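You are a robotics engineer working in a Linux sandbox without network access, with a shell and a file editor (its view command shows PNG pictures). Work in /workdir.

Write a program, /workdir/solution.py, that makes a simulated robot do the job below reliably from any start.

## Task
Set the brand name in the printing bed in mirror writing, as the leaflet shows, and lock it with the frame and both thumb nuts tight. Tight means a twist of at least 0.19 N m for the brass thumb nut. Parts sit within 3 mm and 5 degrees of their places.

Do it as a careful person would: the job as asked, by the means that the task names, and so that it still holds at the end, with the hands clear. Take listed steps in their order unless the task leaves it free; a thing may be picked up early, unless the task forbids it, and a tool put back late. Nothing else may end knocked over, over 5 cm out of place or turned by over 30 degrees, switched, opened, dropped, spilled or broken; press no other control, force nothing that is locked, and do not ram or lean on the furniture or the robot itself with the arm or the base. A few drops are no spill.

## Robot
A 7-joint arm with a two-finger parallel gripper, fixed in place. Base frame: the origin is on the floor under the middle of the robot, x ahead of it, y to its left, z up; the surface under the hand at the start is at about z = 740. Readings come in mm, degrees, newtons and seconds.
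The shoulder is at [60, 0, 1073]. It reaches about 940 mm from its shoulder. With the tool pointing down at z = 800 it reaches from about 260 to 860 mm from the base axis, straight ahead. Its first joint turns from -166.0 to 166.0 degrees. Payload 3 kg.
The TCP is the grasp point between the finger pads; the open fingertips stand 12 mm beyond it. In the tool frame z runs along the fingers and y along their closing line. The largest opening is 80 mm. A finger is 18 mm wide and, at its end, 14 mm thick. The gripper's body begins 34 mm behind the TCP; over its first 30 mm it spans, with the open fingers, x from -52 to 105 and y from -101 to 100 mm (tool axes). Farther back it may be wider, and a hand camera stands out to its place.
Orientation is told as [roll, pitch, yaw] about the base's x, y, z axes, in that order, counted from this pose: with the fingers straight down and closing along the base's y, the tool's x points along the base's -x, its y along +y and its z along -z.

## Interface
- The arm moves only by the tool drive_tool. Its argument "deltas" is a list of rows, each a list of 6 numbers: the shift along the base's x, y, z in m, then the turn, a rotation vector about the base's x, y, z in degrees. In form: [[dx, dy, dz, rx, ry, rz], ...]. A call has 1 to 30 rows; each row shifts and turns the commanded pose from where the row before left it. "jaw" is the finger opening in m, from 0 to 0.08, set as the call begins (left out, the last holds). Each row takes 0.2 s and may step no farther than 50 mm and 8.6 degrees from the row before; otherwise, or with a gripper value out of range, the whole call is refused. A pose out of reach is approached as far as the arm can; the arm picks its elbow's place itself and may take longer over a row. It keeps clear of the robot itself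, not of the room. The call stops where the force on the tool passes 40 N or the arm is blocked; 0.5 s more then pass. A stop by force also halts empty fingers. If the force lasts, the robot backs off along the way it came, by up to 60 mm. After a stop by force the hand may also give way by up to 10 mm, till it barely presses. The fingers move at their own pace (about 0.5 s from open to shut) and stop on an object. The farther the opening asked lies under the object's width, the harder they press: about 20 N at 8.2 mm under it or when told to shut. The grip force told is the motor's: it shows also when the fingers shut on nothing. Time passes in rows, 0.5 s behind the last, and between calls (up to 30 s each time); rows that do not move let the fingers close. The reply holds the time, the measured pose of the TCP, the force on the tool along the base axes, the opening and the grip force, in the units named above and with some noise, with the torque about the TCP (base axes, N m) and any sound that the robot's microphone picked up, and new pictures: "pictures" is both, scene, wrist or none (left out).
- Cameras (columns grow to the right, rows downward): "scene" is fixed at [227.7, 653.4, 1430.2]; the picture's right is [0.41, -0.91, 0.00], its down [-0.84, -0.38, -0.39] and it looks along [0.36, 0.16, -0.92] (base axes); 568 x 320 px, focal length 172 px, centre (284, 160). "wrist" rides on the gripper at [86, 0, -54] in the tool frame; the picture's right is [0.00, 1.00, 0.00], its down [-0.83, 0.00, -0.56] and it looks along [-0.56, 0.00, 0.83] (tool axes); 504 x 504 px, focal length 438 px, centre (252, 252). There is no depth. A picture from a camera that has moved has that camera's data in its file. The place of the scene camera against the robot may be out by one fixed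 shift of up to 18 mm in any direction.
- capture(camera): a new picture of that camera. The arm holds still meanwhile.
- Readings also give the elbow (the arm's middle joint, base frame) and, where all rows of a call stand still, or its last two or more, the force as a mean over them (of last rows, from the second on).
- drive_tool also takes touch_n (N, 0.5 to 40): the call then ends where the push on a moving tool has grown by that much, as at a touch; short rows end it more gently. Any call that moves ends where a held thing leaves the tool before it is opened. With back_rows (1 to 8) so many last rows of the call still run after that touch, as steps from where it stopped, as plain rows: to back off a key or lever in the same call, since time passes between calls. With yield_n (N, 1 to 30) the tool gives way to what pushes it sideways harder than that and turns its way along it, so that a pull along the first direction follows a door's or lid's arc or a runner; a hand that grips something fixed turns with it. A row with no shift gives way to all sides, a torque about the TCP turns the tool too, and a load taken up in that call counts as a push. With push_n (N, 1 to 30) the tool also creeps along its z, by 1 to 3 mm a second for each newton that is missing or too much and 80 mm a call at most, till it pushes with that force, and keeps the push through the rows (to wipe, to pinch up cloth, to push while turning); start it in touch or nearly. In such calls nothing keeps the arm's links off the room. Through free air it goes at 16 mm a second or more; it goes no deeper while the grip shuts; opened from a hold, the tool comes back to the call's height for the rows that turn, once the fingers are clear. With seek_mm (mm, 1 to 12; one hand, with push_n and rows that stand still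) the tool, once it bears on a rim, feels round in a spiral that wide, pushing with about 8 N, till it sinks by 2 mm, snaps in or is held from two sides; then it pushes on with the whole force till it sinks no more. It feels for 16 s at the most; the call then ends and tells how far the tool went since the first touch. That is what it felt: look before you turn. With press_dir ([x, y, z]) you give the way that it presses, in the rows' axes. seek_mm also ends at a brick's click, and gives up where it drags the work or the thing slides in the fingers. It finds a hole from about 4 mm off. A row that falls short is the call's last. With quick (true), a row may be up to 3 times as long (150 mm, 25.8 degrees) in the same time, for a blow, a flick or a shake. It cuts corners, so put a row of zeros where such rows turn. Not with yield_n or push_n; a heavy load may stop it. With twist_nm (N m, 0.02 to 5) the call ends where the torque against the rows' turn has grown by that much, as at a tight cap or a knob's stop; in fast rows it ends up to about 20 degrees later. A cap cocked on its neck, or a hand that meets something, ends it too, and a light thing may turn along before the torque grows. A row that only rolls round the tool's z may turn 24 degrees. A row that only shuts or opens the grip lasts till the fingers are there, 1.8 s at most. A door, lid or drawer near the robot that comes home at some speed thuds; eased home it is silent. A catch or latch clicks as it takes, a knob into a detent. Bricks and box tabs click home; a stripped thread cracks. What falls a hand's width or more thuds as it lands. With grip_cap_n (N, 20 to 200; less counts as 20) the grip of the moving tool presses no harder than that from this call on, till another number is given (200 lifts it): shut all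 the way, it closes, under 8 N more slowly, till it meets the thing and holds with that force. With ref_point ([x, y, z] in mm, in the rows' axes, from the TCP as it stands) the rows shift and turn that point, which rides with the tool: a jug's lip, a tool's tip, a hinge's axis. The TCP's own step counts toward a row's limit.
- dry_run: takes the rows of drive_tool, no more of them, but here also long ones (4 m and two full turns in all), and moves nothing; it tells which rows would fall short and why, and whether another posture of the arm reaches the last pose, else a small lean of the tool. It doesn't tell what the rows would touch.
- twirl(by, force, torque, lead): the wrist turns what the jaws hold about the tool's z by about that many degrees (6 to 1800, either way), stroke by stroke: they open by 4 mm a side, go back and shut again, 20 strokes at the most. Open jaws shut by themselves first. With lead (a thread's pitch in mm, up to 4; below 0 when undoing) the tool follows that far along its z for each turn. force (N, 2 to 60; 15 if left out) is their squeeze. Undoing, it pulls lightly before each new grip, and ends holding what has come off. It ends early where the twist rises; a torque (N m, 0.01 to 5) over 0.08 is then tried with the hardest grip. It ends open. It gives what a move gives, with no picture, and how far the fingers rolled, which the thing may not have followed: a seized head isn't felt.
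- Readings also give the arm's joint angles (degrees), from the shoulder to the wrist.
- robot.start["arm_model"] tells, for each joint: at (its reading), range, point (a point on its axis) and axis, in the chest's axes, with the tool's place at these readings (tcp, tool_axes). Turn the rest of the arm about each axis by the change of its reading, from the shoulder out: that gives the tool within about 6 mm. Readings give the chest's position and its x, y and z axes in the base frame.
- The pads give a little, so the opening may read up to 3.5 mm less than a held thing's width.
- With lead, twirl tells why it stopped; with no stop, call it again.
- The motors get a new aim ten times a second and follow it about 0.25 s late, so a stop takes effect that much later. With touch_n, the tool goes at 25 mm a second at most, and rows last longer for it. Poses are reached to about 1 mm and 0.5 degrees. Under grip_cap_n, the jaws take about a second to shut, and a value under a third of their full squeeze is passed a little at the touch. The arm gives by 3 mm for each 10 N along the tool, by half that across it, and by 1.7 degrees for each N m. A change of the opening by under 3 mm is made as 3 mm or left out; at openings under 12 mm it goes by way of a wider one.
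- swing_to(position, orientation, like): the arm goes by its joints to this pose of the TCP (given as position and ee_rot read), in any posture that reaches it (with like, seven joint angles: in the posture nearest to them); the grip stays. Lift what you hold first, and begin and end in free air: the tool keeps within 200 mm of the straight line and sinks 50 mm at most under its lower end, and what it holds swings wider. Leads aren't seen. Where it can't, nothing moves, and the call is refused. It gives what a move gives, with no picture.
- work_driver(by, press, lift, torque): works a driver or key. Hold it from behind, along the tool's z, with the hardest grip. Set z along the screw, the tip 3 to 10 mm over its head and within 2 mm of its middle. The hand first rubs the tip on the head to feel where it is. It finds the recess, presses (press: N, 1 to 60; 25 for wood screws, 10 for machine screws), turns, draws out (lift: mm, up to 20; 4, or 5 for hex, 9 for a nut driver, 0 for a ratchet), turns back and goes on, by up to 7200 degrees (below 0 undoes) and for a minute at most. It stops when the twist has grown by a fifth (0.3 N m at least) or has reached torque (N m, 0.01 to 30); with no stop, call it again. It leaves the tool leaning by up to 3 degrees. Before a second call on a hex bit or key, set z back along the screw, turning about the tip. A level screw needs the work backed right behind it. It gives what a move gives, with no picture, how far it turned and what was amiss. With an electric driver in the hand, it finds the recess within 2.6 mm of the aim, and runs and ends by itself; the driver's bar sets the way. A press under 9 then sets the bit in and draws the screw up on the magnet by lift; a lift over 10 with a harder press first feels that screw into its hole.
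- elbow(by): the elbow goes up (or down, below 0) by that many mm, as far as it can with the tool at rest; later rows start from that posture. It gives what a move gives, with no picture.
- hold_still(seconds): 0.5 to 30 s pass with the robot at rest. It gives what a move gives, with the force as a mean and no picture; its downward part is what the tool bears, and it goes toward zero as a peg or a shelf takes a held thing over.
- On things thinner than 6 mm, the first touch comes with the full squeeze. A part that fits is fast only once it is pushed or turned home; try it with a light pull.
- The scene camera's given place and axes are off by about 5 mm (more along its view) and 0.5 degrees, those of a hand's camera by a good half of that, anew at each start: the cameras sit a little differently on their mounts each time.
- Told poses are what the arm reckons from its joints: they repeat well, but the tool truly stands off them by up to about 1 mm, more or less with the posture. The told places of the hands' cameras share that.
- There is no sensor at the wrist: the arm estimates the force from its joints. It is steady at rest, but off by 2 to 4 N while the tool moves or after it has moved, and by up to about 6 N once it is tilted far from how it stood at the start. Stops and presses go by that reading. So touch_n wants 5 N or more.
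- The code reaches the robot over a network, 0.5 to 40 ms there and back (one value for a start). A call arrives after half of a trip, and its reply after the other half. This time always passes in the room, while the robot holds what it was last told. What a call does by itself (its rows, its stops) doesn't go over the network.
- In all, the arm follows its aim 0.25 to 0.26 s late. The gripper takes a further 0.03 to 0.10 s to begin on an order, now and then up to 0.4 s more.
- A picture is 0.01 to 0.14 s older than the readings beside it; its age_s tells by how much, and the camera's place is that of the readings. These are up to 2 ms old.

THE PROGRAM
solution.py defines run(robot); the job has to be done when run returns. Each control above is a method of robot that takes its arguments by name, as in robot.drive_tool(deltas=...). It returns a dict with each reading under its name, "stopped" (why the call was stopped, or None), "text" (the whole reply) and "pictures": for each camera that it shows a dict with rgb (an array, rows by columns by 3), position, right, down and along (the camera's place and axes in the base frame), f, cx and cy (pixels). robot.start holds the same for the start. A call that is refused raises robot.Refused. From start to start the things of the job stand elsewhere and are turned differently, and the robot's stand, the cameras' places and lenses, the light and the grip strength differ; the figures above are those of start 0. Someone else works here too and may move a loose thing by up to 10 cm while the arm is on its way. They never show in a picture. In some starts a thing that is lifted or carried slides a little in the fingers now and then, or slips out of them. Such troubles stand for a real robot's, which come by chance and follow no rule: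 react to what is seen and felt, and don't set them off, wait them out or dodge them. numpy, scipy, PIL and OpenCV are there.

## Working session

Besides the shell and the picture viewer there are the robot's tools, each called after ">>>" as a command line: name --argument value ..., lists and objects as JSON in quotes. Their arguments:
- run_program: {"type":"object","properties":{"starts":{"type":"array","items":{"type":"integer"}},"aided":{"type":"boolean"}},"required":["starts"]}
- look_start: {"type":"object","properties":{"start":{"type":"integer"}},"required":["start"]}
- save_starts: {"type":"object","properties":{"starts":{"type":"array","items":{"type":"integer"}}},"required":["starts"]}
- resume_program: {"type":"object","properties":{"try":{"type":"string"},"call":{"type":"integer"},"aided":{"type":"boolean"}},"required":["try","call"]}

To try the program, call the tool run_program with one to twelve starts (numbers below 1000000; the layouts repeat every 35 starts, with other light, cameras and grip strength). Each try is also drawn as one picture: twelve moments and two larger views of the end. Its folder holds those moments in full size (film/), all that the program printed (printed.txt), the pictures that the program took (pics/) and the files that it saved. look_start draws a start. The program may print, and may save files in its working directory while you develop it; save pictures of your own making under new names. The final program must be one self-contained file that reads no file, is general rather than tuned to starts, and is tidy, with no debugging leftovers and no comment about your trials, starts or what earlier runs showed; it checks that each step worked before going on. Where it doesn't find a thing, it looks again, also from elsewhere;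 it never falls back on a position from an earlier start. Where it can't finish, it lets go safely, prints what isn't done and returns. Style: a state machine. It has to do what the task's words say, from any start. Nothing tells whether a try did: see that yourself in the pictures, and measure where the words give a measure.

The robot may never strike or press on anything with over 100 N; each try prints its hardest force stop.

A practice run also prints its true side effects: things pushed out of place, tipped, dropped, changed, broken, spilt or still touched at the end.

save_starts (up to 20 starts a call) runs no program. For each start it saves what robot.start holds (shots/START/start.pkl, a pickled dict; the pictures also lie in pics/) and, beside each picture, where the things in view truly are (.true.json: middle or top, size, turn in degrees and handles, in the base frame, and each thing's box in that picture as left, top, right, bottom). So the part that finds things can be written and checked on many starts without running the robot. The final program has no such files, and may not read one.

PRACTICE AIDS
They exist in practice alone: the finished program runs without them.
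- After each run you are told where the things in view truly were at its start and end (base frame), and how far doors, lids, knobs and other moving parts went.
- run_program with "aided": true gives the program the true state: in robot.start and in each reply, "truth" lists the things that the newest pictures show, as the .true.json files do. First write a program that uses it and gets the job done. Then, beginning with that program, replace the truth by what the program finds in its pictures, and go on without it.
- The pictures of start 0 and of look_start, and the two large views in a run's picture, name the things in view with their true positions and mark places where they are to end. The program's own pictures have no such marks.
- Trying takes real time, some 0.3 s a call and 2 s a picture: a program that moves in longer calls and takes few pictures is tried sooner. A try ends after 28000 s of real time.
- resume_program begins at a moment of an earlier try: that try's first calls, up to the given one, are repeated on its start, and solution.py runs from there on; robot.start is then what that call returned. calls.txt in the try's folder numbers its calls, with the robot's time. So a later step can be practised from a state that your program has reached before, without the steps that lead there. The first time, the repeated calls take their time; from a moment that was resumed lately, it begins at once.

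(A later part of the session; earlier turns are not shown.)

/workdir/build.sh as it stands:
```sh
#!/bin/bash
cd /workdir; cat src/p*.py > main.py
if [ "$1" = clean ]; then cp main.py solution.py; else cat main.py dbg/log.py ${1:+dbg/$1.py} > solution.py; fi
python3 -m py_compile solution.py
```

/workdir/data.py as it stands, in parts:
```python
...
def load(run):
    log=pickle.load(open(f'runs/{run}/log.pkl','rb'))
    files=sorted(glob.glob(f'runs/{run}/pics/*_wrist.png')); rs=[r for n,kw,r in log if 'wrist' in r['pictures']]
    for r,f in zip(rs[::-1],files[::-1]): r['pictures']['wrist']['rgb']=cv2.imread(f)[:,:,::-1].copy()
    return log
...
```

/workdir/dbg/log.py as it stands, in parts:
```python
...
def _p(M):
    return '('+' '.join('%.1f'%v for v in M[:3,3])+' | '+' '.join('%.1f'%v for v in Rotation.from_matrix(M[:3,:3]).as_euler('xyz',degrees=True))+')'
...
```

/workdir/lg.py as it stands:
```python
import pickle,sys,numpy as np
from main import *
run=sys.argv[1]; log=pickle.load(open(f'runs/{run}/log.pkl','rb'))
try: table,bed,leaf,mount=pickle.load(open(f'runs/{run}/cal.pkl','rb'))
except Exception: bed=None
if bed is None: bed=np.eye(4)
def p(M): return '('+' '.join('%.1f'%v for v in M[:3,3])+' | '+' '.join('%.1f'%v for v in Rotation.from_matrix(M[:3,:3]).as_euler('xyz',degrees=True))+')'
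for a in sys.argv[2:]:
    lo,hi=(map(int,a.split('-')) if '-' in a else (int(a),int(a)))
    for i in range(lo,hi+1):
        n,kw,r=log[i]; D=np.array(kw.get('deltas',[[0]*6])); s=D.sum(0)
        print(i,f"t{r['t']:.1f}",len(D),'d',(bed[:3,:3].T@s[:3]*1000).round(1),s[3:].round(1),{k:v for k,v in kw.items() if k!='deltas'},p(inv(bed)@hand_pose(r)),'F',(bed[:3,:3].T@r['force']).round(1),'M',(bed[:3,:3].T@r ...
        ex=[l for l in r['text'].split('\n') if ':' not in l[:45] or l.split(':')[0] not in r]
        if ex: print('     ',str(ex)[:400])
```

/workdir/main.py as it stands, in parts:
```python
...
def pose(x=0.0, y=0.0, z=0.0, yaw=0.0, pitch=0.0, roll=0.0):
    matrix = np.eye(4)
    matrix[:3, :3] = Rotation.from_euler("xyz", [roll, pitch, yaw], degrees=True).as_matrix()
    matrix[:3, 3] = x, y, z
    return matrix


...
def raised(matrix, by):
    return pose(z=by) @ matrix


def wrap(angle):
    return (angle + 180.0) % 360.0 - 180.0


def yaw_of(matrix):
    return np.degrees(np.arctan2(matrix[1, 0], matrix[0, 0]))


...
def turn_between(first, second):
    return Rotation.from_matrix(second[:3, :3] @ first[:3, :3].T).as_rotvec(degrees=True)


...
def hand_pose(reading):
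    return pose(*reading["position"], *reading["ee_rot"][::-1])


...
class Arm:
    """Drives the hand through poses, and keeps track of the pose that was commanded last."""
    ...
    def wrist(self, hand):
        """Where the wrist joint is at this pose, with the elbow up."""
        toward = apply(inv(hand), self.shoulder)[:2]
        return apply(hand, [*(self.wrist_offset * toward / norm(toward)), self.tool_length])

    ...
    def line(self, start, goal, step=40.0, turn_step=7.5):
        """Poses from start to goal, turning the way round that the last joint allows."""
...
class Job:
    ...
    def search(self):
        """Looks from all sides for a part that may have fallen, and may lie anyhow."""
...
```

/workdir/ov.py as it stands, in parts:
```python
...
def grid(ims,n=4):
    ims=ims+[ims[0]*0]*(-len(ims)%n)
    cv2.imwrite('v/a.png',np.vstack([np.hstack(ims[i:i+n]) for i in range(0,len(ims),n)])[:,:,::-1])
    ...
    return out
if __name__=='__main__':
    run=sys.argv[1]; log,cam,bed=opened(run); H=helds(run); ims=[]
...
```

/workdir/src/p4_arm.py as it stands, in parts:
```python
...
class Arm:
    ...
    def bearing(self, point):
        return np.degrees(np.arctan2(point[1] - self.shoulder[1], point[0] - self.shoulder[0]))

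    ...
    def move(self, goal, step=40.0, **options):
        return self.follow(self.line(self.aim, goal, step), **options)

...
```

View /workdir/runs/023_start1/film.png

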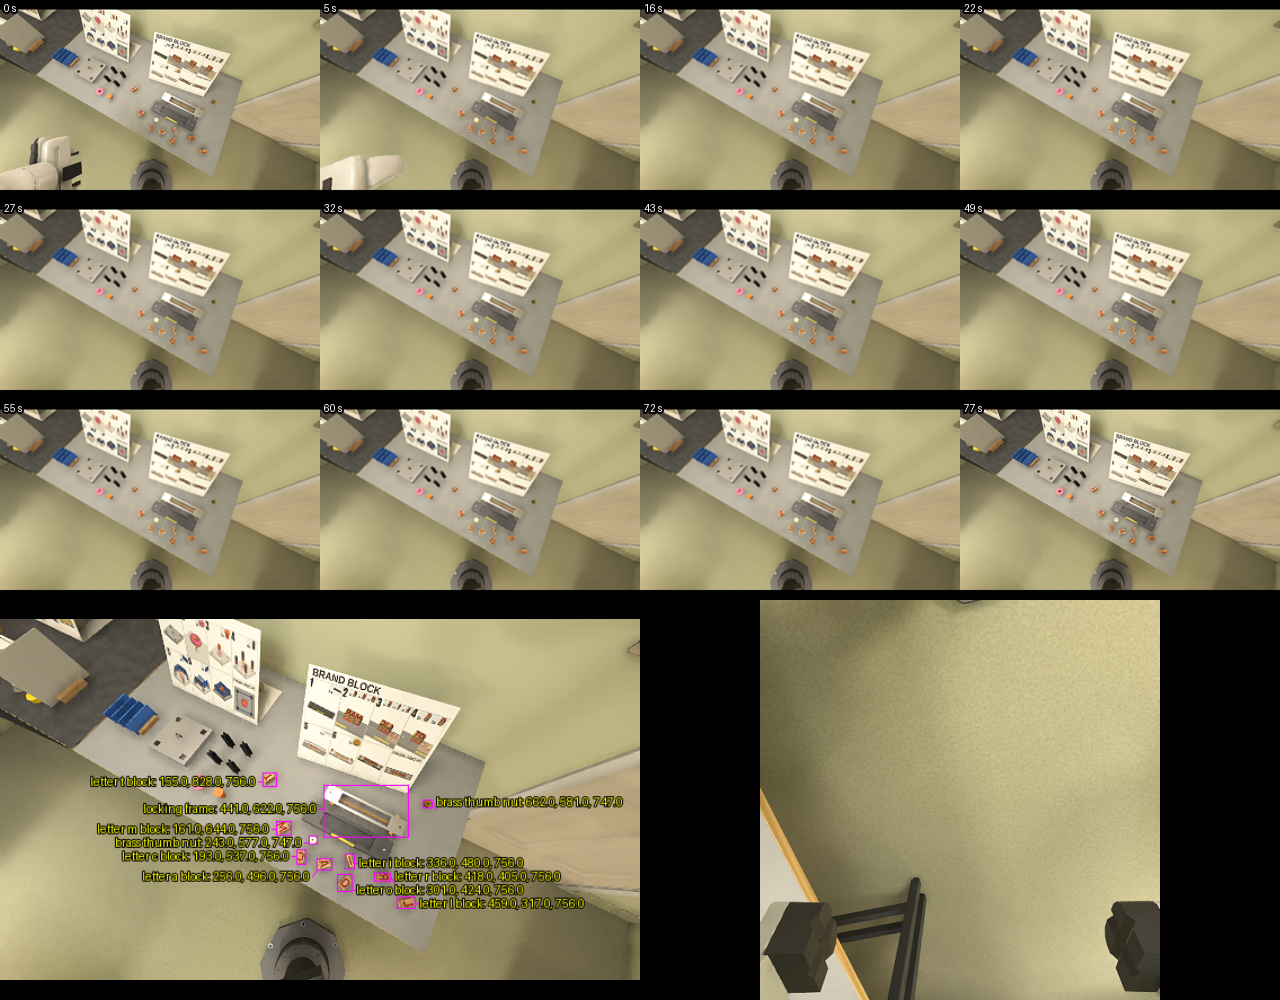

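```bash
cd /workdir && J=1 python3 lg.py 023_start25 349-358 | cut -c1-330; sed -n '/^\[349\]/,/^\[380\]/p' runs/023_start25/say.txt | cut -c1-220; python3 - <<'EOF'
import pickle,numpy as np,json,glob
for s in range(35):
    st=pickle.load(open(f'shots/{s}/start.pkl','rb')); p=st['position']
    T={}
    for f in glob.glob(f'shots/{s}/pics/*.true.json'):
        d=json.load(open(f)); d=d if isinstance(d,list) else d.get('things',d)
        for t in d: T[t['name']+str(t['centre'])]=t
    b=lambda c:round(np.degrees(np.arctan2(c[1],c[0]-60)))
    B=[b(t['centre']) for t in T.values() if 'letter' in t['name'] or 'nut' in t['name']]
    print(s,p,b(p),st['ee_rot'],[round(x) for x in st['joint angles']],'things',min(B),max(B),[b(t['centre']) for t in T.values() if 'bed' in t['name']])
EOF
```

```text
349 t683.9 3 d [-0.2 -0.  58. ] [ 0.  0. -0.] {} (128.9 2.3 113.8 | 0.2 0.2 -116.5) F [-0.7 -0.7 -1.8] M [ 0.09 -0.11 -0.05] w 37.0  [-32, 41, 74, 139, -61, 46, -110]
350 t689.9 26 d [-133.   -67.9  145.3] [  -2.9   -2.  -153.1] {'jaw': 0.08, 'pictures': 'wrist'} (-4.5 -64.3 258.6 | -0.1 4.9 90.5) F [ 1.  -0.3 -1.5] M [-0.09  0.13 -0.13] w 80.0  [-60, 22, 126, 143, -19, 57, 35]
351 t693.7 16 d [68.8 49.6  0.2] [-0.   0.1 79.5] {'jaw': 0.08, 'pictures': 'wrist'} (64.2 -14.8 258.6 | -0.2 5.0 169.9) F [-1.2 -0.4  0. ] M [ 0.02 -0.35 -0.03] w 80.0  [-49, 30, 109, 138, -38, 61, -40]
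352 t697.0 13 d [-251.6 -141.9  -48.5] [ -4.7  -1.4 -32.9] {'jaw': 0.08, 'pictures': 'wrist'} (-188.1 -156.6 209.6 | -0.1 9.8 137.0) F [ 0.8 -0.1 -1.8] M [-0.04  0.1  -0.04] w 80.0  [-25, 2, 117, 137, -2, 53, 2]
353 t700.8 9 d [ -17.4   21.9 -125.9] [9.8 1.  8.5] {'jaw': 0.037, 'pictures': 'wrist'} (-204.9 -134.1 83.5 | 0.0 0.3 145.4) F [ 1.1 -0.8  1.6] M [ 0.12 -0.01  0.15] w 37.0  [-42, -23, 138, 139, 34, 28, -32]
354 t701.5 1 d [-0.2 -0.3 -9.7] [0.1 0.  0.1] {} (-204.9 -134.1 83.6 | 0.0 0.3 145.3) F [ 0.6 -2.   0.6] M [ 0.1  -0.13  0.01] w 37.0 STOP [-42, -23, 138, 139, 34, 28, -32]
355 t702.2 20 d [ -0.3  -0.7 -69.6] [0.3 0.1 0.3] {'touch_n': 7.0} (-204.9 -134.1 83.6 | 0.0 0.3 145.3) F [ 0.  -1.7  0.3] M [ 0.11 -0.17 -0.01] w 37.0 STOP [-42, -23, 138, 139, 34, 28, -32]
356 t703.1 2 d [0. 0. 0.] [0. 0. 0.] {} (-204.9 -134.1 83.6 | -0.1 0.3 145.3) F [-0.1 -1.7  0.2] M [ 0.12 -0.18 -0.01] w 37.0  [-42, -23, 138, 139, 34, 28, -32]
357 t704.1 1 d [0. 0. 0.] [0. 0. 0.] {'jaw': 0.049} (-205.0 -134.1 83.6 | -0.1 0.3 145.4) F [-0.1 -1.7  0.2] M [ 0.11 -0.18 -0.01] w 49.0  [-42, -23, 138, 139, 34, 28, -32]
358 t705.4 4 d [-0.   0.   6.4] [ 0. -0.  0.] {'touch_n': 15.0} (-204.9 -134.2 89.7 | -0.1 0.3 145.4) F [ 0.  -0.6 -2.5] M [-0.04 -0.01 -0.06] w 49.0  [-41, -22, 137, 139, 33, 29, -32]
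[349] INSPECT first nut t=684
[351]     seated 2 first nut ok (0.1 -0.1 0.1 | 0.0 0.0 -0.0) m1.00
[351] LOCATE second nut t=694
[352]     at (-204.9 -135.0 0.1 | 0.0 0.0 45.6) grasp (0.0 0.0 14.0 | 0.0 0.0 100.0) (25.0, 37.0, 0, True) cost 0 TRUE ([-204.4, -134.9, 6.6], -120, 0) ([130.8, 0.1, 33.6], 118, 0)
[352] PICK second nut t=697
[354]     stop: stopped in row 1: the arm was blocked (arm near the robot's body); the commanded pose is now the measured one [48.3, 481.7, 824.0] [-1.0, -1.8, 0.6] 37.0 
[355]     stop: stopped in row 1: the arm was blocked (arm near the robot's body); the commanded pose is now the measured one [48.3, 481.6, 824.0] [-1.2, -1.2, 0.3] 37.0 
[355]   !! Setback the hand met something over the part 'second nut'
[355] RECOVER second nut t=702
[358] SEARCH second nut t=705
[362]     at (-204.7 -135.2 0.1 | 0.0 0.0 45.6) TRUE ([-204.4, -134.9, 6.6], -120, 0) ([130.8, 0.1, 33.6], 118, 0) ([-533.7, -93.8, 8.6], -89, 0)
[362] INSPECT second nut t=723
[364] LOCATE second nut t=731
[365]     at (-204.9 -135.0 0.1 | 0.0 0.0 45.6) grasp (0.0 0.0 14.0 | 0.0 0.0 100.0) (25.0, 37.0, 0, True) cost 0 TRUE ([-204.7, -134.9, 6.6], -120, 0) ([130.5, 0.1, 33.6], 118, 0)
[365] PICK second nut t=734
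[370]     held (0.9 0.1 -13.8 | 0.3 -0.0 -90.0) change (1.0 0.1 -0.1 | -0.0 -0.3 -0.0) m0.96 s1.00
[370]     width 24.2 force 28.6 [-1.0, 2.6, -1.7]
[370] SET second nut t=745
[371]     stop: stopped in row 6: the held thing left the tool; the commanded pose is now the measured one [112.9, 499.1, 810.8] [-1.1, 0.0, -0.6] 0.0 
[371]   !! Setback the arm was stopped on its way
[371] RECOVER second nut t=747
[374] SEARCH second nut t=751
[378]     at (-191.3 -114.0 0.1 | 0.0 0.0 45.6) TRUE ([-191.5, -112.8, 6.6], -101, 0) ([130.5, 0.1, 33.6], 118, 0)
[378] INSPECT second nut t=769
[380] LOCATE second nut t=776
0 [192.8, 425.6, 1078.5] 73 [0.0, -0.1, 0.1] [72, -18, 1, 137, 0, 61, 72] things 35 87 [59]
1 [-58.6, 468.4, 1042.9] 104 [0.0, 0.0, 0.1] [51, -15, 52, 133, 14, 57, 94] things 38 83 []
2 [74.8, 398.5, 1000.0] 88 [0.0, 0.0, 0.0] [71, -21, 17, 151, 8, 49, 82] things 37 85 [59]
3 [460.4, 301.8, 1058.9] 37 [0.0, 0.0, 0.1] [36, -7, 0, 129, 0, 58, 37] things 39 87 [68]
4 [288.0, 452.3, 990.9] 63 [0.0, 0.0, 0.0] [61, -1, 2, 133, 0, 48, 63] things 28 93 [59]
5 [133.7, 357.4, 1071.6] 78 [0.0, 0.0, 0.0] [77, -33, 2, 150, 1, 62, 78] things 34 87 []
6 [329.8, 451.9, 1080.9] 59 [-0.1, 0.0, 0.0] [59, -4, 0, 122, 0, 62, 59] things 2 53 []
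7 [508.2, 209.6, 982.0] 25 [0.0, 0.0, 0.0] [25, -2, 0, 135, 0, 47, 25] things -18 50 [13]
8 [220.5, 309.3, 1019.6] 63 [0.0, 0.1, -0.1] [62, -32, 0, 158, 0, 54, 62] things 37 83 [58]
9 [262.1, 455.4, 1057.2] 66 [0.0, 0.0, 0.0] [64, -8, 2, 129, 0, 58, 66] things 46 96 [67]
10 [456.8, 23.3, 1062.0] 3 [0.0, 0.0, 0.0] [3, -26, 0, 146, 0, 59, 3] things 27 84 []
11 [279.0, 450.7, 1044.1] 64 [0.1, 0.1, 0.0] [62, -6, 2, 130, 0, 56, 64] things 24 86 [54]
12 [422.6, 238.5, 1019.1] 33 [0.0, 0.0, 0.0] [33, -16, 0, 144, 0, 52, 33] things 25 89 [55]
13 [290.5, 389.3, 997.6] 59 [0.1, -0.1, 0.0] [59, -11, 0, 142, 0, 48, 60] things 26 84 [54]
14 [5.4, 377.2, 1004.7] 98 [0.0, 0.0, 0.0] [68, -28, 31, 154, 18, 52, 85] things 33 93 [64]
15 [462.1, 148.0, 1000.4] 20 [0.0, 0.0, 0.0] [20, -15, 1, 146, 0, 49, 20] things 25 89 [54]
16 [83.8, 550.3, 1057.4] 88 [-0.1, 0.0, 0.0] [86, 1, 1, 119, 0, 60, 88] things 24 101 []
17 [484.8, 82.1, 992.4] 11 [0.0, 0.0, 0.1] [9, -14, 2, 146, 1, 47, 10] things 34 97 []
18 [253.2, 400.0, 1019.2] 64 [0.0, 0.0, 0.0] [63, -14, 1, 142, 0, 52, 64] things 34 83 [57]
19 [435.9, -201.9, 1029.7] -28 [0.0, 0.0, 0.0] [4, -21, -32, 144, -14, 55, -18] things -6 51 []
20 [514.1, 221.0, 984.7] 26 [0.0, 0.0, -0.1] [24, -1, 2, 133, 0, 48, 26] things 41 98 [67]
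21 [431.1, 326.9, 1020.8] 41 [0.0, 0.0, 0.0] [41, -6, 0, 133, 0, 53, 41] things 39 92 [64]
22 [479.8, 171.8, 1036.3] 22 [-0.1, 0.1, 0.0] [22, -14, 0, 139, 0, 55, 22] things 35 78 []
23 [389.6, 128.6, 1056.1] 21 [0.0, 0.0, -0.1] [26, -34, -4, 154, -3, 60, 24] things -11 62 [24]
24 [407.6, 77.7, 1090.1] 13 [0.0, -0.1, 0.1] [12, -36, 0, 150, 0, 66, 12] things -17 45 [15]
25 [480.4, 99.3, 1036.7] 13 [0.0, 0.0, 0.0] [13, -18, 1, 143, 0, 55, 13] things 28 98 []
26 [491.6, 219.4, 984.0] 27 [0.0, 0.0, 0.1] [27, -4, 0, 137, 0, 47, 27] things 41 102 []
27 [478.1, -55.8, 1049.3] -8 [0.0, 0.0, -0.1] [-6, -20, -1, 144, 0, 57, -7] things -5 39 []
28 [404.7, 386.6, 999.9] 48 [0.0, 0.0, -0.1] [48, 0, 0, 130, 0, 50, 48] things 26 85 [59]
29 [502.2, -39.3, 1032.2] -5 [0.0, 0.0, 0.0] [-4, -15, -1, 141, 0, 54, -5] things 22 88 []
30 [298.3, 413.3, 1016.6] 60 [0.0, 0.0, 0.0] [59, -8, 1, 137, 0, 52, 60] things 36 88 [64]
31 [411.5, 257.1, 1038.8] 36 [0.0, 0.0, 0.0] [34, -17, 2, 142, 1, 55, 36] things 34 88 [58]
32 [206.1, 481.0, 1017.9] 73 [0.0, 0.0, 0.0] [72, -4, 1, 132, 0, 52, 73] things 34 82 [58]
33 [447.6, 258.2, 987.4] 34 [0.0, -0.1, 0.1] [34, -8, 0, 141, 0, 47, 34] things 28 89 [59]
34 [163.5, 454.3, 1051.5] 77 [0.0, 0.0, 0.0] [77, -13, 0, 136, 0, 57, 77] things 25 92 [62]
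```

```bash
cd /workdir && cat > t_post.py <<'EOF'
import pickle,sys,numpy as np,glob
from main import *
import matplotlib; matplotlib.use('Agg'); import matplotlib.pyplot as plt
runs=sorted(glob.glob(f'runs/{sys.argv[1]}_*')); fig,ax=plt.subplots(4,3,figsize=(16,11))
for a,r in zip(ax.flat,runs):
    log=pickle.load(open(r+'/log.pkl','rb'))
    class R: start=log[0][2]
    arm=Arm(R); J=np.array([x[2]['joint angles'] for x in log]); sw=[]
    for _,_,x in log:
        h=hand_pose(x); w=arm.wrist(h)-arm.shoulder; e=np.array(x['elbow'])-arm.shoulder; u=w/norm(w); side=np.cross([0,0,1],u); side/=norm(side); up=np.cross(u,side)
        sw.append(np.degrees(np.arctan2(e@side,e@up)))
    a.plot(J[:,0],label='j1'); a.plot(J[:,2],label='j3'); a.plot(J[:,1],label='j2',lw=.5); a.plot(sw,'k',label='swivel'); a.set_title(r); a.grid()
ax.flat[0].legend(); plt.tight_layout(); plt.savefig('v/a.png',dpi=80)
EOF
python3 t_post.py 023 2>&1 | tail -3; python3 -c "
import pickle
s=pickle.load(open('/workdir/shots/0/start.pkl','rb')); print(s['arm_model'])"
```

```text
    import matplotlib; matplotlib.use('Agg'); import matplotlib.pyplot as plt
    ^^^^^^^^^^^^^^^^^
ModuleNotFoundError: No module named 'matplotlib'
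{'at': [71.56, -17.86, 1.06, 136.82, 0.27, 60.97, 72.3], 'range': [[-164.0, 164.0], [-99.0, 99.0], [-164.0, 164.0], [6.0, 174.0], [-164.0, 164.0], [-33.0, 179.0], [-209.0, 119.0]], 'point': [[60.0, 0.0, 0.0], [60.0, 0.0, 0.0], [29.3, -91.9, 300.8], [52.7, -17.0, 326.1], [166.0, 341.5, 212.3], [166.0, 341.5, 212.3], [192.7, 425.4, 105.4]], 'axis': [[0.0, 0.0, 1.0], [-0.9486, 0.3164, 0.0], [-0.097, -0.291, 0.9518], [-0.954, 0.2997, -0.0057], [0.2648, 0.8339, -0.4843], [-0.9534, 0.3018, -0.0015], [0.0018, 0.0006, -1.0]], 'slides': [False, False, False, False, False, False, False], 'tcp': [192.9, 425.5, 5.4], 'tool_axes': [[-1.0, -0.0023, -0.0018], [-0.0023, 1.0, 0.0006], [0.0018, 0.0006, -1.0]]}
```

```bash
cd /workdir && cat > t_post.py <<'EOF'
import pickle,sys,numpy as np,glob
from main import *
from ov import grid
def swivel(arm,x):
    h=hand_pose(x); w=arm.wrist(h)-arm.shoulder; e=np.array(x['elbow'])-arm.shoulder; u=w/norm(w); side=np.cross([0,0,1],u); side/=norm(side); up=np.cross(u,side)
    return np.degrees(np.arctan2(e@side,e@up))
if __name__=='__main__':
  ims=[]
  for r in sorted(glob.glob(f'runs/{sys.argv[1]}_*')):
    log=pickle.load(open(r+'/log.pkl','rb'))
    class R: start=log[0][2]
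    arm=Arm(R); J=np.array([x[2]['joint angles'] for x in log]); sw=np.array([swivel(arm,x[2]) for x in log])
    im=np.full((260,520,3),255,np.uint8); X=np.linspace(0,515,len(J))
    for g in (-180,-90,-30,0,30,90,180): cv2.line(im,(0,int(130-g*.7)),(520,int(130-g*.7)),(210,210,210))
    for y,c in ((J[:,0],(255,0,0)),(J[:,2],(0,160,0)),(J[:,1],(0,0,255)),(sw,(0,0,0))): cv2.polylines(im,[np.int32(np.c_[X,130-y*.7])],False,c,1)
    cv2.putText(im,r[5:]+' swivel %.0f..%.0f'%(sw.min(),sw.max()),(5,15),0,.5,(0,0,0),1); ims.append(im)
  grid(ims,3)
EOF
python3 t_post.py 023
```

```text
(no output)
```

View /workdir/v/a.png

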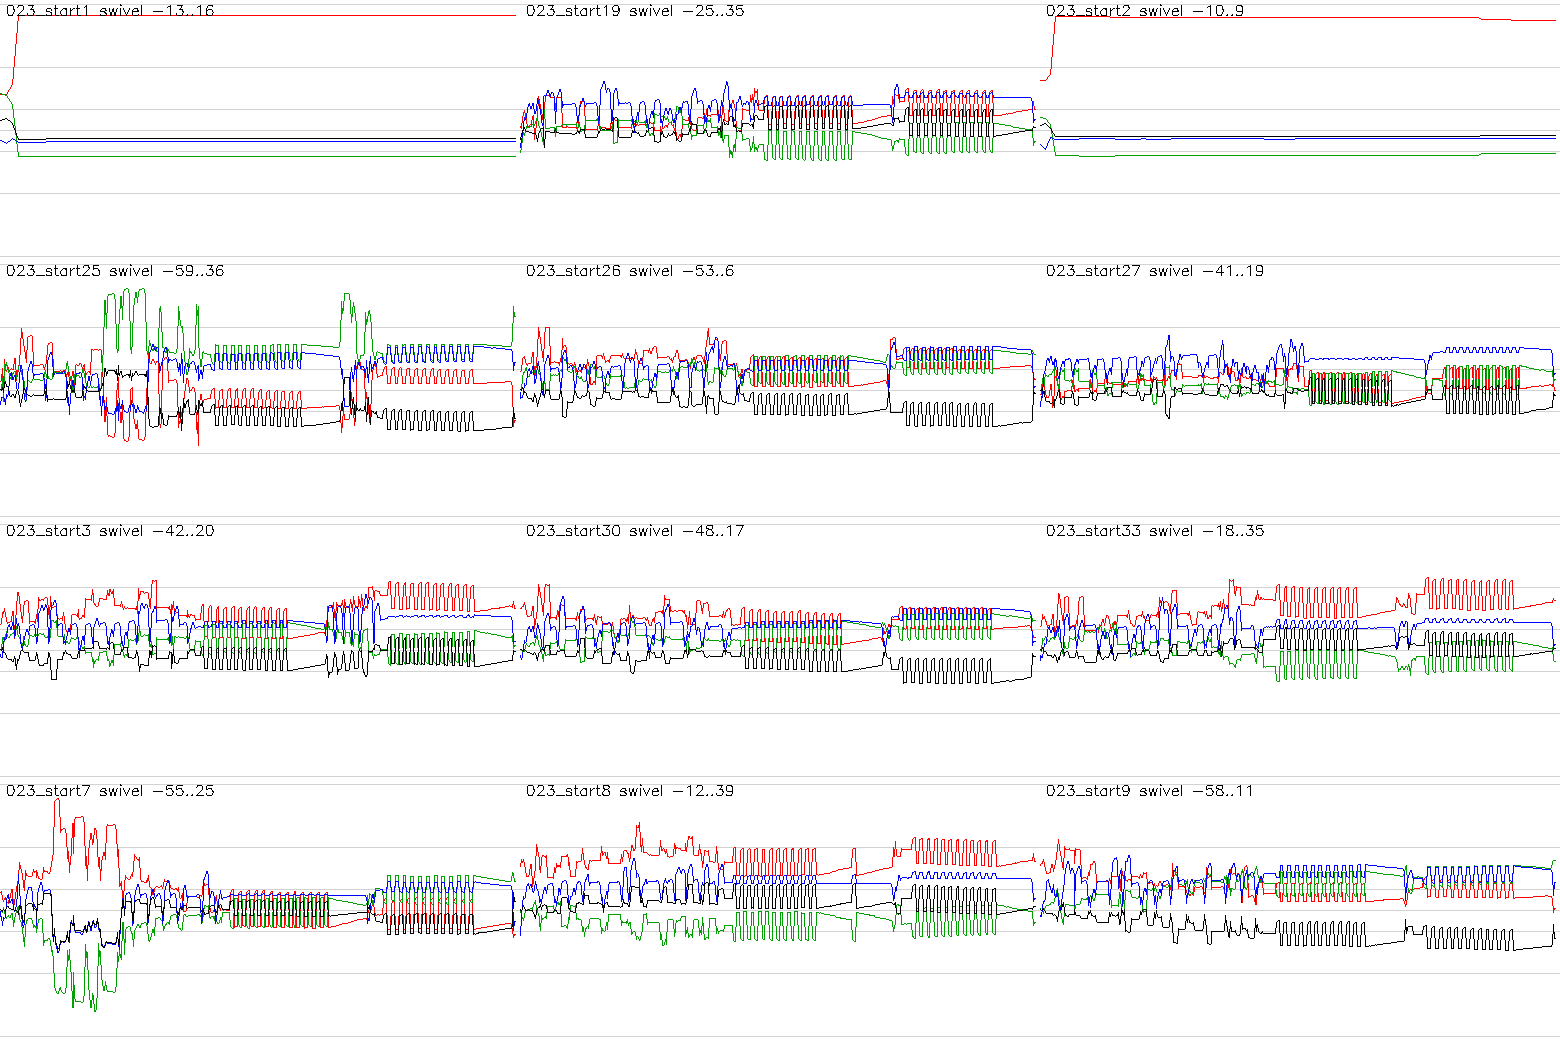

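```bash
cd /workdir && python3 - <<'EOF'
import pickle,numpy as np,json,glob
for s in range(35):
    st=pickle.load(open(f'shots/{s}/start.pkl','rb')); c=st['pictures']['scene']
    T={}
    for f in glob.glob(f'shots/{s}/pics/*.true.json'):
        d=json.load(open(f)); d=d if isinstance(d,list) else d.get('things',d)
        for t in d: T[t['name']+str(t['centre'])]=t
    b=lambda c:(round(np.degrees(np.arctan2(c[1],c[0]-60))),round(np.hypot(c[1],c[0]-60)))
    p=np.array(c['position']); a=np.array(c['along']); aim=p+a*(740-p[2])/a[2]
    print(s,'cam',b(p),'aim',b(aim),'bed',[b(t['centre']) for t in T.values() if 'bed' in t['name']],'frame',[b(t['centre']) for t in T.values() if 'locking' in t['name']])
EOF
cat > dbg/post.py <<'EOF'
def swivel(arm):
    x=arm.reading; h=hand_pose(x); w=arm.wrist(h)-arm.shoulder; e=np.array(x['elbow'])-arm.shoulder; u=w/norm(w); side=np.cross([0,0,1],u); side/=norm(side); up=np.cross(u,side)
    return np.degrees(np.arctan2(e@side,e@up))
def experiment(robot):
    arm=Arm(robot)
    def show(tag):
        r=arm.reading; print(tag,'t%.1f'%r['t'],_p(arm.hand),np.round(r['joint angles']).tolist(),'sw %.0f'%swivel(arm),r['stopped'],[l for l in r['text'].split('\n') if l.split(':')[0] not in r][:3])
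    def at(b,r,z,turn=0,pitch=10): return pose(60+r*np.cos(np.radians(b)),r*np.sin(np.radians(b)),z,b+turn,pitch)
    def swing():
        h=arm.hand; b=arm.bearing(h[:3,3]); J=arm.reading['joint angles']
        try:
            arm.reading=robot.swing_to(position=arm.reading['position'],orientation=arm.reading['ee_rot'],like=[b,10,0,J[3],0,J[5],wrap(b-yaw_of(h)+45)-45]); arm.aim=arm.hand
        except robot.Refused as e: print('refused',e)
        show('swing')
    def elbow():
        arm.reading=robot.elbow(by=100); arm.aim=arm.hand; show('elbow')
    arm.move(raised(arm.aim,50)); show('up')
    arm.move(at(104,464,1109)); show('104')
    arm.move(at(139,464,1109)); show('139')
    swing()
    arm.move(at(139,464,1109)); show('139')
    swing()
    arm.move(at(100,464,1109)); show('100')
    arm.move(at(60,464,1109)); show('60')
    elbow()
    arm.move(at(60,600,1050,150)); show('60 far')
    elbow()
    arm.move(at(40,400,1050,20)); show('40 near')
    arm.move(at(80,600,1050,150)); show('80 far')
    arm.move(at(90,400,1050,-30)); show('90 near')
    arm.move(at(50,600,1050,150)); show('50 far')
    arm.move(at(40,400,1050,20)); show('40 near')
    swing()
    arm.move(at(80,600,1050,150)); show('80 far')
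    swing()
EOF
./build.sh post
```

```text
0 cam (76, 675) aim (61, 887) bed [(59, 583)] frame [(76, 801)]
1 cam (72, 532) aim (73, 753) bed [] frame [(59, 729)]
2 cam (62, 724) aim (40, 390) bed [(59, 583)] frame [(58, 730)]
3 cam (-63, 714) aim (136, 733) bed [(68, 615)] frame [(68, 754)]
4 cam (-71, 519) aim (-1, 688) bed [(59, 583)] frame [(57, 707)]
5 cam (72, 528) aim (59, 632) bed [] frame [(54, 750)]
6 cam (62, 720) aim (67, 296) bed [] frame [(31, 769)]
7 cam (89, 648) aim (20, 1402) bed [(13, 459)] frame [(-7, 558)]
8 cam (90, 495) aim (56, 440) bed [(58, 632)] frame [(54, 721)]
9 cam (-55, 588) aim (76, 2271) bed [(67, 607)] frame [(62, 787)]
10 cam (-55, 587) aim (83, 425) bed [] frame [(52, 672)]
11 cam (-61, 728) aim (4, 1006) bed [(54, 573)] frame [(54, 680)]
12 cam (90, 644) aim (52, 552) bed [(55, 524)] frame [(56, 675)]
13 cam (62, 727) aim (61, 559) bed [(54, 573)] frame [(59, 721)]
14 cam (76, 661) aim (74, 451) bed [(64, 597)] frame [(53, 673)]
15 cam (90, 494) aim (48, 434) bed [(54, 623)] frame [(57, 760)]
16 cam (63, 724) aim (73, 398) bed [] frame [(59, 645)]
17 cam (90, 500) aim (56, 589) bed [] frame [(62, 685)]
18 cam (56, 601) aim (51, 479) bed [(57, 680)] frame [(43, 776)]
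19 cam (76, 658) aim (91, 253) bed [] frame [(17, 798)]
20 cam (90, 647) aim (58, 623) bed [(67, 503)] frame [(62, 586)]
21 cam (72, 525) aim (67, 531) bed [(64, 597)] frame [(59, 743)]
22 cam (-71, 510) aim (58, 3185) bed [] frame [(57, 746)]
23 cam (91, 637) aim (49, 103) bed [(24, 491)] frame [(25, 612)]
24 cam (-89, 499) aim (-15, 1504) bed [(15, 568)] frame [(13, 694)]
25 cam (-56, 590) aim (133, 76) bed [] frame [(40, 571)]
26 cam (90, 510) aim (71, 949) bed [] frame [(79, 819)]
27 cam (-89, 648) aim (-15, 1919) bed [] frame [(24, 854)]
28 cam (90, 504) aim (62, 687) bed [(59, 583)] frame [(51, 707)]
29 cam (-71, 507) aim (66, 1304) bed [] frame [(57, 657)]
30 cam (62, 723) aim (48, 430) bed [(64, 597)] frame [(48, 653)]
31 cam (-75, 663) aim (-9, 836) bed [(58, 632)] frame [(57, 777)]
32 cam (76, 667) aim (63, 617) bed [(58, 632)] frame [(60, 801)]
33 cam (72, 531) aim (59, 770) bed [(59, 583)] frame [(63, 763)]
34 cam (63, 720) aim (112, 215) bed [(62, 487)] frame [(60, 581)]
```

>>> run_program --starts '[1]' --aided true

```text
start 1: the program ran to its end; ended at 52 s after 19 calls; force stops 0; side effects: none; picture: runs/024_start1/film.png
truly, at the start (base frame, mm): letter m block middle [161.0, 644.0, 756.0], turned -80.0 degrees; letter a block middle [256.0, 496.0, 756.0], turned -93.0 degrees; letter r block middle [418.0, 405.0, 756.0], turned -107.0 degrees; letter l block middle [459.0, 317.0, 756.0], turned -95.0 degrees; letter i block middle [336.0, 480.0, 756.0], turned -4.0 degrees; letter c block middle [193.0, 537.0, 756.0], turned -26.0 degrees; letter o block middle [301.0, 424.0, 756.0], turned -67.0 degrees; letter t block middle [155.0, 828.0, 756.0], turned 111.0 degrees; locking frame middle [441.0, 622.0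, 756.0], turned -45.0 degrees; brass thumb nut middle [243.0, 577.0, 747.0], turned -14.0 degrees; brass thumb nut middle [662.0, 581.0, 747.0], turned -102.0 degrees
truly, at the end (base frame, mm): letter m block middle [161.0, 644.0, 756.0], turned -80.0 degrees; letter a block middle [256.0, 496.0, 756.0], turned -93.0 degrees; letter r block middle [418.0, 405.0, 756.0], turned -107.0 degrees; letter l block middle [459.0, 317.0, 756.0], turned -95.0 degrees; letter i block middle [336.0, 480.0, 756.0], turned -4.0 degrees; letter c block middle [193.0, 537.0, 756.0], turned -26.0 degrees; letter o block middle [301.0, 424.0, 756.0], turned -67.0 degrees; locking frame middle [441.0, 622.0, 756.0], turned -45.0 degrees; brass thumb nut middle [243.0, 577.0, 747.0], turned -14.0 degrees; brass thumb nut middle [662.0, 581.0, 747.0], turned -102.0 degrees; printing bed middle [359.0, 571.0, 759.0], turned -45.0 degrees; frame rest middle [441.0, 622.0, 747.0], turned -45.0 degrees; corner post middle [48.0, 897.0, 775.0], turned -45.0 degrees
up t0.9 (-58.5 468.4 1092.7 | 0.0 0.0 0.1) [51.0, -19.0, 49.0, 128.0, 16.0, 65.0, 92.0] sw 16 None []
104 t4.2 (-52.9 450.0 1109.6 | 0.0 10.2 104.2) [64.0, -12.0, 37.0, 122.0, 7.0, 78.0, -6.0] sw 9 None []
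139 t7.7 (-172.7 377.0 1109.8 | -0.2 9.9 121.4) [162.0, -17.0, -37.0, 126.0, -10.0, 78.0, 9.0] sw -12 None []
refused it found no way there; nothing moved
swing t7.7 (-172.7 377.0 1109.8 | -0.2 9.9 121.4) [162.0, -17.0, -37.0, 126.0, -10.0, 78.0, 9.0] sw -12 None []
139 t8.4 (-172.7 376.8 1109.9 | -0.2 9.9 121.4) [162.0, -17.0, -37.0, 126.0, -10.0, 78.0, 9.0] sw -12 None []
refused it found no way there; nothing moved
swing t8.4 (-172.7 376.8 1109.9 | -0.2 9.9 121.4) [162.0, -17.0, -37.0, 126.0, -10.0, 78.0, 9.0] sw -12 None []
100 t10.7 (-21.1 456.9 1108.8 | 0.0 9.9 100.1) [135.0, -12.0, -32.0, 122.0, -6.0, 78.0, 5.0] sw -8 None []
60 t12.8 (291.8 400.6 1108.5 | 0.4 10.2 60.2) [117.0, -17.0, -52.0, 122.0, -12.0, 79.0, 10.0] sw -16 None []
elbow t13.9 (291.3 400.8 1108.4 | 0.2 10.1 60.2) [102.0, -13.0, -39.0, 122.0, -7.0, 78.0, 6.0] sw -10 None []
60 far t18.4 (359.9 519.1 1050.8 | 0.2 9.9 -150.2) [101.0, 8.0, -41.0, 117.0, -0.0, 49.0, -149.0] sw 5 None []
elbow t19.2 (359.7 519.2 1050.8 | 0.2 10.0 -150.4) [101.0, 8.0, -41.0, 117.0, -0.0, 49.0, -149.0] sw 5 None []
40 near t24.5 (366.2 257.4 1050.7 | -0.2 9.9 60.3) [83.0, -24.0, -38.0, 140.0, -18.0, 71.0, -4.0] sw -17 None []
80 far t29.7 (163.9 591.8 1050.2 | -0.1 10.1 -130.0) [115.0, 7.0, -35.0, 117.0, -1.0, 49.0, -148.0] sw 4 None []
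90 near t34.8 (60.1 400.4 1050.5 | -0.5 9.9 59.8) [113.0, -21.0, -24.0, 141.0, -4.0, 67.0, 34.0] sw -9 None []
50 far t39.1 (446.5 459.0 1050.2 | 0.1 9.9 -159.7) [107.0, 11.0, -58.0, 117.0, 5.0, 49.0, -154.0] sw 10 None []
40 near t43.5 (366.2 257.6 1050.7 | 0.0 10.0 59.7) [90.0, -27.0, -45.0, 139.0, -21.0, 72.0, -1.0] sw -21 None []
swing t45.6 (366.4 257.9 1050.8 | -0.1 9.8 59.6) [41.0, -19.0, 1.0, 140.0, -3.0, 68.0, -17.0] sw 0 None []
80 far t50.7 (164.1 591.2 1050.7 | 0.1 10.1 -129.7) [65.0, 6.0, 17.0, 117.0, -9.0, 49.0, -143.0] sw -2 None []
swing t51.7 (163.9 591.2 1050.7 | 0.1 10.4 -129.8) [74.0, 6.0, 7.0, 117.0, -8.0, 49.0, -144.0] sw -1 None []
real 45 cpu 0 calls 18
```

```bash
cd /workdir && cat > dbg/post2.py <<'EOF'
import re
def experiment(robot):
    arm=Arm(robot)
    def at(b,r,z,turn=0,pitch=0): return pose(60+r*np.cos(np.radians(b)),r*np.sin(np.radians(b)),z,b+turn,pitch)
    print('cam',robot.start['pictures']['scene']['position'],robot.start['joint angles'])
    arm.move(raised(arm.aim,60))
    arm.move(at(50,500,1100))
    def dry(poses):
        way=[arm.aim]+poses
        rows=[[*((b[:3,3]-a[:3,3])/1000),*turn_between(a,b)] for a,b in zip(way,way[1:])]
        try: r=robot._r.dry_run(deltas=np.array(rows).tolist())
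        except robot.Refused as e: return 'refused '+str(e)
        return r['text']
    first=True
    for r,z in ((460,1100),(700,1000),(350,800),(500,800),(700,800)):
        for sgn in (1,-1):
            bs=[50+sgn*k*(4 if sgn>0 else 7) for k in range(29)]
            t=dry([at(b,r,z) for b in bs])
            if first: print(t[:1500]); first=False
            m=re.search(r'row (\d+): ([^;)]*)',t)
            print(r,z,sgn,(bs[int(m[1])-1],m[2]) if m else t[:100].replace('\n',' '))
EOF
./build.sh post2
```

```text
(no output)
```

>>> run_program --starts '[1,25,23]' --aided true

```text
start 1: the program ran to its end; ended at 4 s after 12 calls; force stops 0; side effects: none; picture: runs/025_start1/film.png
truly, at the start (base frame, mm): letter m block middle [161.0, 644.0, 756.0], turned -80.0 degrees; letter a block middle [256.0, 496.0, 756.0], turned -93.0 degrees; letter r block middle [418.0, 405.0, 756.0], turned -107.0 degrees; letter l block middle [459.0, 317.0, 756.0], turned -95.0 degrees; letter i block middle [336.0, 480.0, 756.0], turned -4.0 degrees; letter c block middle [193.0, 537.0, 756.0], turned -26.0 degrees; letter o block middle [301.0, 424.0, 756.0], turned -67.0 degrees; letter t block middle [155.0, 828.0, 756.0], turned 111.0 degrees; locking frame middle [441.0, 622.0, 756.0], turned -45.0 degrees; brass thumb nut middle [243.0, 577.0, 747.0], turned -14.0 degrees; brass thumb nut middle [662.0, 581.0, 747.0], turned -102.0 degrees
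truly, at the end (base frame, mm): letter m block middle [161.0, 644.0, 756.0], turned -80.0 degrees; letter a block middle [256.0, 496.0, 756.0], turned -93.0 degrees; letter r block middle [418.0, 405.0, 756.0], turned -107.0 degrees; letter l block middle [459.0, 317.0, 756.0], turned -95.0 degrees; letter i block middle [336.0, 480.0, 756.0], turned -4.0 degrees; letter c block middle [193.0, 537.0, 756.0], turned -26.0 degrees; letter o block middle [301.0, 424.0, 756.0], turned -67.0 degrees; letter t block middle [155.0, 828.0, 756.0], turned 111.0 degrees; locking frame middle [441.0, 622.0, 756.0], turned -45.0 degrees; brass thumb nut middle [243.0, 577.0, 747.0], turned -14.0 degrees; brass thumb nut middle [662.0, 581.0, 747.0], turned -102.0 degrees; printing bed middle [359.0, 571.0, 759.0], turned -45.0 degrees; frame rest middle [441.0, 622.0, 747.0], turned -45.0 degrees
cam [ 221.9  506.3 1429.5] [50.6, -14.8, 51.6, 133.0, 13.8, 57.0, 93.7]
would fall short: row 19, 20, 21, 22, 23, 24, 25, 26, 27, 28, 29 (row 19: the arm would meet the robot's body; short by 11.0 mm and 1.0 degrees; another posture of the arm reaches the last pose)
460 1100 1 (122, "the arm would meet the robot's body")
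460 1100 -1 every row is in reach
700 1000 1 (154, "the arm would meet the robot's body")
700 1000 -1 every row is in reach
350 800 1 (130, "the arm would meet the robot's body")
350 800 -1 every row is in reach
500 800 1 (150, "the arm would meet the robot's body")
500 800 -1 every row is in reach
700 800 1 (162, "the arm would meet the robot's body")
700 800 -1 every row is in reach
real 14 cpu 0 calls 3

start 25: the program ran to its end; ended at 3 s after 12 calls; force stops 0; side effects: none; picture: runs/025_start25/film.png
truly, at the start (base frame, mm): letter m block middle [76.0, 621.0, 756.0], turned -94.0 degrees; letter a block middle [195.0, 697.0, 756.0], turned -128.0 degrees; letter r block middle [331.0, 147.0, 756.0], turned -17.0 degrees; letter l block middle [405.0, 212.0, 756.0], turned 17.0 degrees; letter i block middle [208.0, 248.0, 756.0], turned 74.0 degrees; letter c block middle [172.0, 316.0, 756.0], turned -134.0 degrees; letter o block middle [182.0, 416.0, 756.0], turned 73.0 degrees; letter t block middle [-27.0, 637.0, 756.0], turned 0.0 degrees; locking frame middle [500.0, 364.0, 752.0], turned 130.0 degrees; brass thumb nut middle [340.0, 251.0, 747.0], turned 46.0 degrees
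truly, at the end (base frame, mm): letter m block middle [76.0, 621.0, 756.0], turned -94.0 degrees; letter a block middle [195.0, 697.0, 756.0], turned -128.0 degrees; letter r block middle [331.0, 147.0, 756.0], turned -17.0 degrees; letter l block middle [405.0, 212.0, 756.0], turned 17.0 degrees; letter i block middle [208.0, 248.0, 756.0], turned 74.0 degrees; letter c block middle [172.0, 316.0, 756.0], turned -134.0 degrees; letter o block middle [182.0, 416.0, 756.0], turned 73.0 degrees; letter t block middle [-27.0, 637.0, 756.0], turned 0.0 degrees; locking frame middle [500.0, 364.0, 752.0], turned 130.0 degrees; brass thumb nut middle [340.0, 251.0, 747.0], turned 46.0 degrees; printing bed middle [288.0, 430.0, 759.0], turned -45.0 degrees; frame rest middle [370.0, 511.0, 747.0], turned -45.0 degrees; leaflet middle [583.0, 597.0, 873.0], turned -59.0 degrees
cam [ 391.4 -487.8 1434.5] [12.7, -17.6, 0.6, 143.0, 0.2, 54.6, 13.1]
would fall short: row 19, 20, 21, 22, 23, 24, 25, 26, 27, 28, 29 (row 19: the arm would meet the robot's body; short by 11.0 mm and 1.0 degrees; another posture of the arm reaches the last pose)
460 1100 1 (122, "the arm would meet the robot's body")
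460 1100 -1 every row is in reach
700 1000 1 (158, "the arm would meet the robot's body")
700 1000 -1 every row is in reach
350 800 1 (126, "the arm would meet the robot's body")
350 800 -1 every row is in reach
500 800 1 (150, "the arm would meet the robot's body")
500 800 -1 every row is in reach
700 800 1 (162, "the arm would meet the robot's body")
700 800 -1 every row is in reach
real 14 cpu 0 calls 3

start 23: the program ran to its end; ended at 4 s after 12 calls; force stops 0; side effects: none; picture: runs/025_start23/film.png
truly, at the start (base frame, mm): letter m block middle [358.0, 571.0, 756.0], turned 177.0 degrees; letter a block middle [483.0, 453.0, 756.0], turned 105.0 degrees; letter r block middle [549.0, -94.0, 756.0], turned 123.0 degrees; letter l block middle [589.0, -24.0, 756.0], turned -49.0 degrees; letter i block middle [376.0, 30.0, 756.0], turned 94.0 degrees; letter c block middle [403.0, 205.0, 756.0], turned -71.0 degrees; letter o block middle [473.0, -77.0, 756.0], turned -101.0 degrees; letter t block middle [393.0, 280.0, 756.0], turned 44.0 degrees; locking frame middle [613.0, 263.0, 756.0], turned -95.0 degrees; brass thumb nut middle [375.0, 385.0, 747.0], turned 179.0 degrees; brass thumb nut middle [704.0, -71.0, 747.0], turned 42.0 degrees; printing bed middle [508.0, 200.0, 759.0], turned -90.0 degrees; frame rest middle [613.0, 263.0, 747.0], turned -95.0 degrees
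truly, at the end (base frame, mm): letter m block middle [358.0, 571.0, 756.0], turned 177.0 degrees; letter a block middle [483.0, 453.0, 756.0], turned 105.0 degrees; letter r block middle [549.0, -94.0, 756.0], turned 123.0 degrees; letter l block middle [589.0, -24.0, 756.0], turned -49.0 degrees; letter i block middle [376.0, 30.0, 756.0], turned 94.0 degrees; letter c block middle [403.0, 205.0, 756.0], turned -71.0 degrees; letter o block middle [473.0, -77.0, 756.0], turned -101.0 degrees; letter t block middle [393.0, 280.0, 756.0], turned 44.0 degrees; locking frame middle [613.0, 263.0, 756.0], turned -95.0 degrees; brass thumb nut middle [375.0, 385.0, 747.0], turned 179.0 degrees; brass thumb nut middle [704.0, -71.0, 747.0], turned 42.0 degrees; printing bed middle [508.0, 200.0, 759.0], turned -90.0 degrees; pour cone middle [418.0, 640.0, 758.0], turned 180.0 degrees; frame rest middle [613.0, 263.0, 747.0], turned -95.0 degrees; corner post middle [518.0, 650.0, 775.0], turned -90.0 degrees
cam [  51.8  636.5 1433.3] [26.0, -34.2, -4.4, 153.6, -2.8, 60.5, 23.8]
would fall short: row 19, 20, 21, 22, 23, 24, 25, 26, 27, 28, 29 (row 19: the arm would meet the robot's body; short by 9.0 mm and 1.0 degrees; another posture of the arm reaches the last pose)
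460 1100 1 (122, "the arm would meet the robot's body")
460 1100 -1 every row is in reach
700 1000 1 (154, "the arm would meet the robot's body")
700 1000 -1 every row is in reach
350 800 1 (134, "the arm would meet the robot's body")
350 800 -1 every row is in reach
500 800 1 (150, "the arm would meet the robot's body")
500 800 -1 every row is in reach
700 800 1 (162, "the arm would meet the robot's body")
700 800 -1 every row is in reach
real 16 cpu 0 calls 3
```

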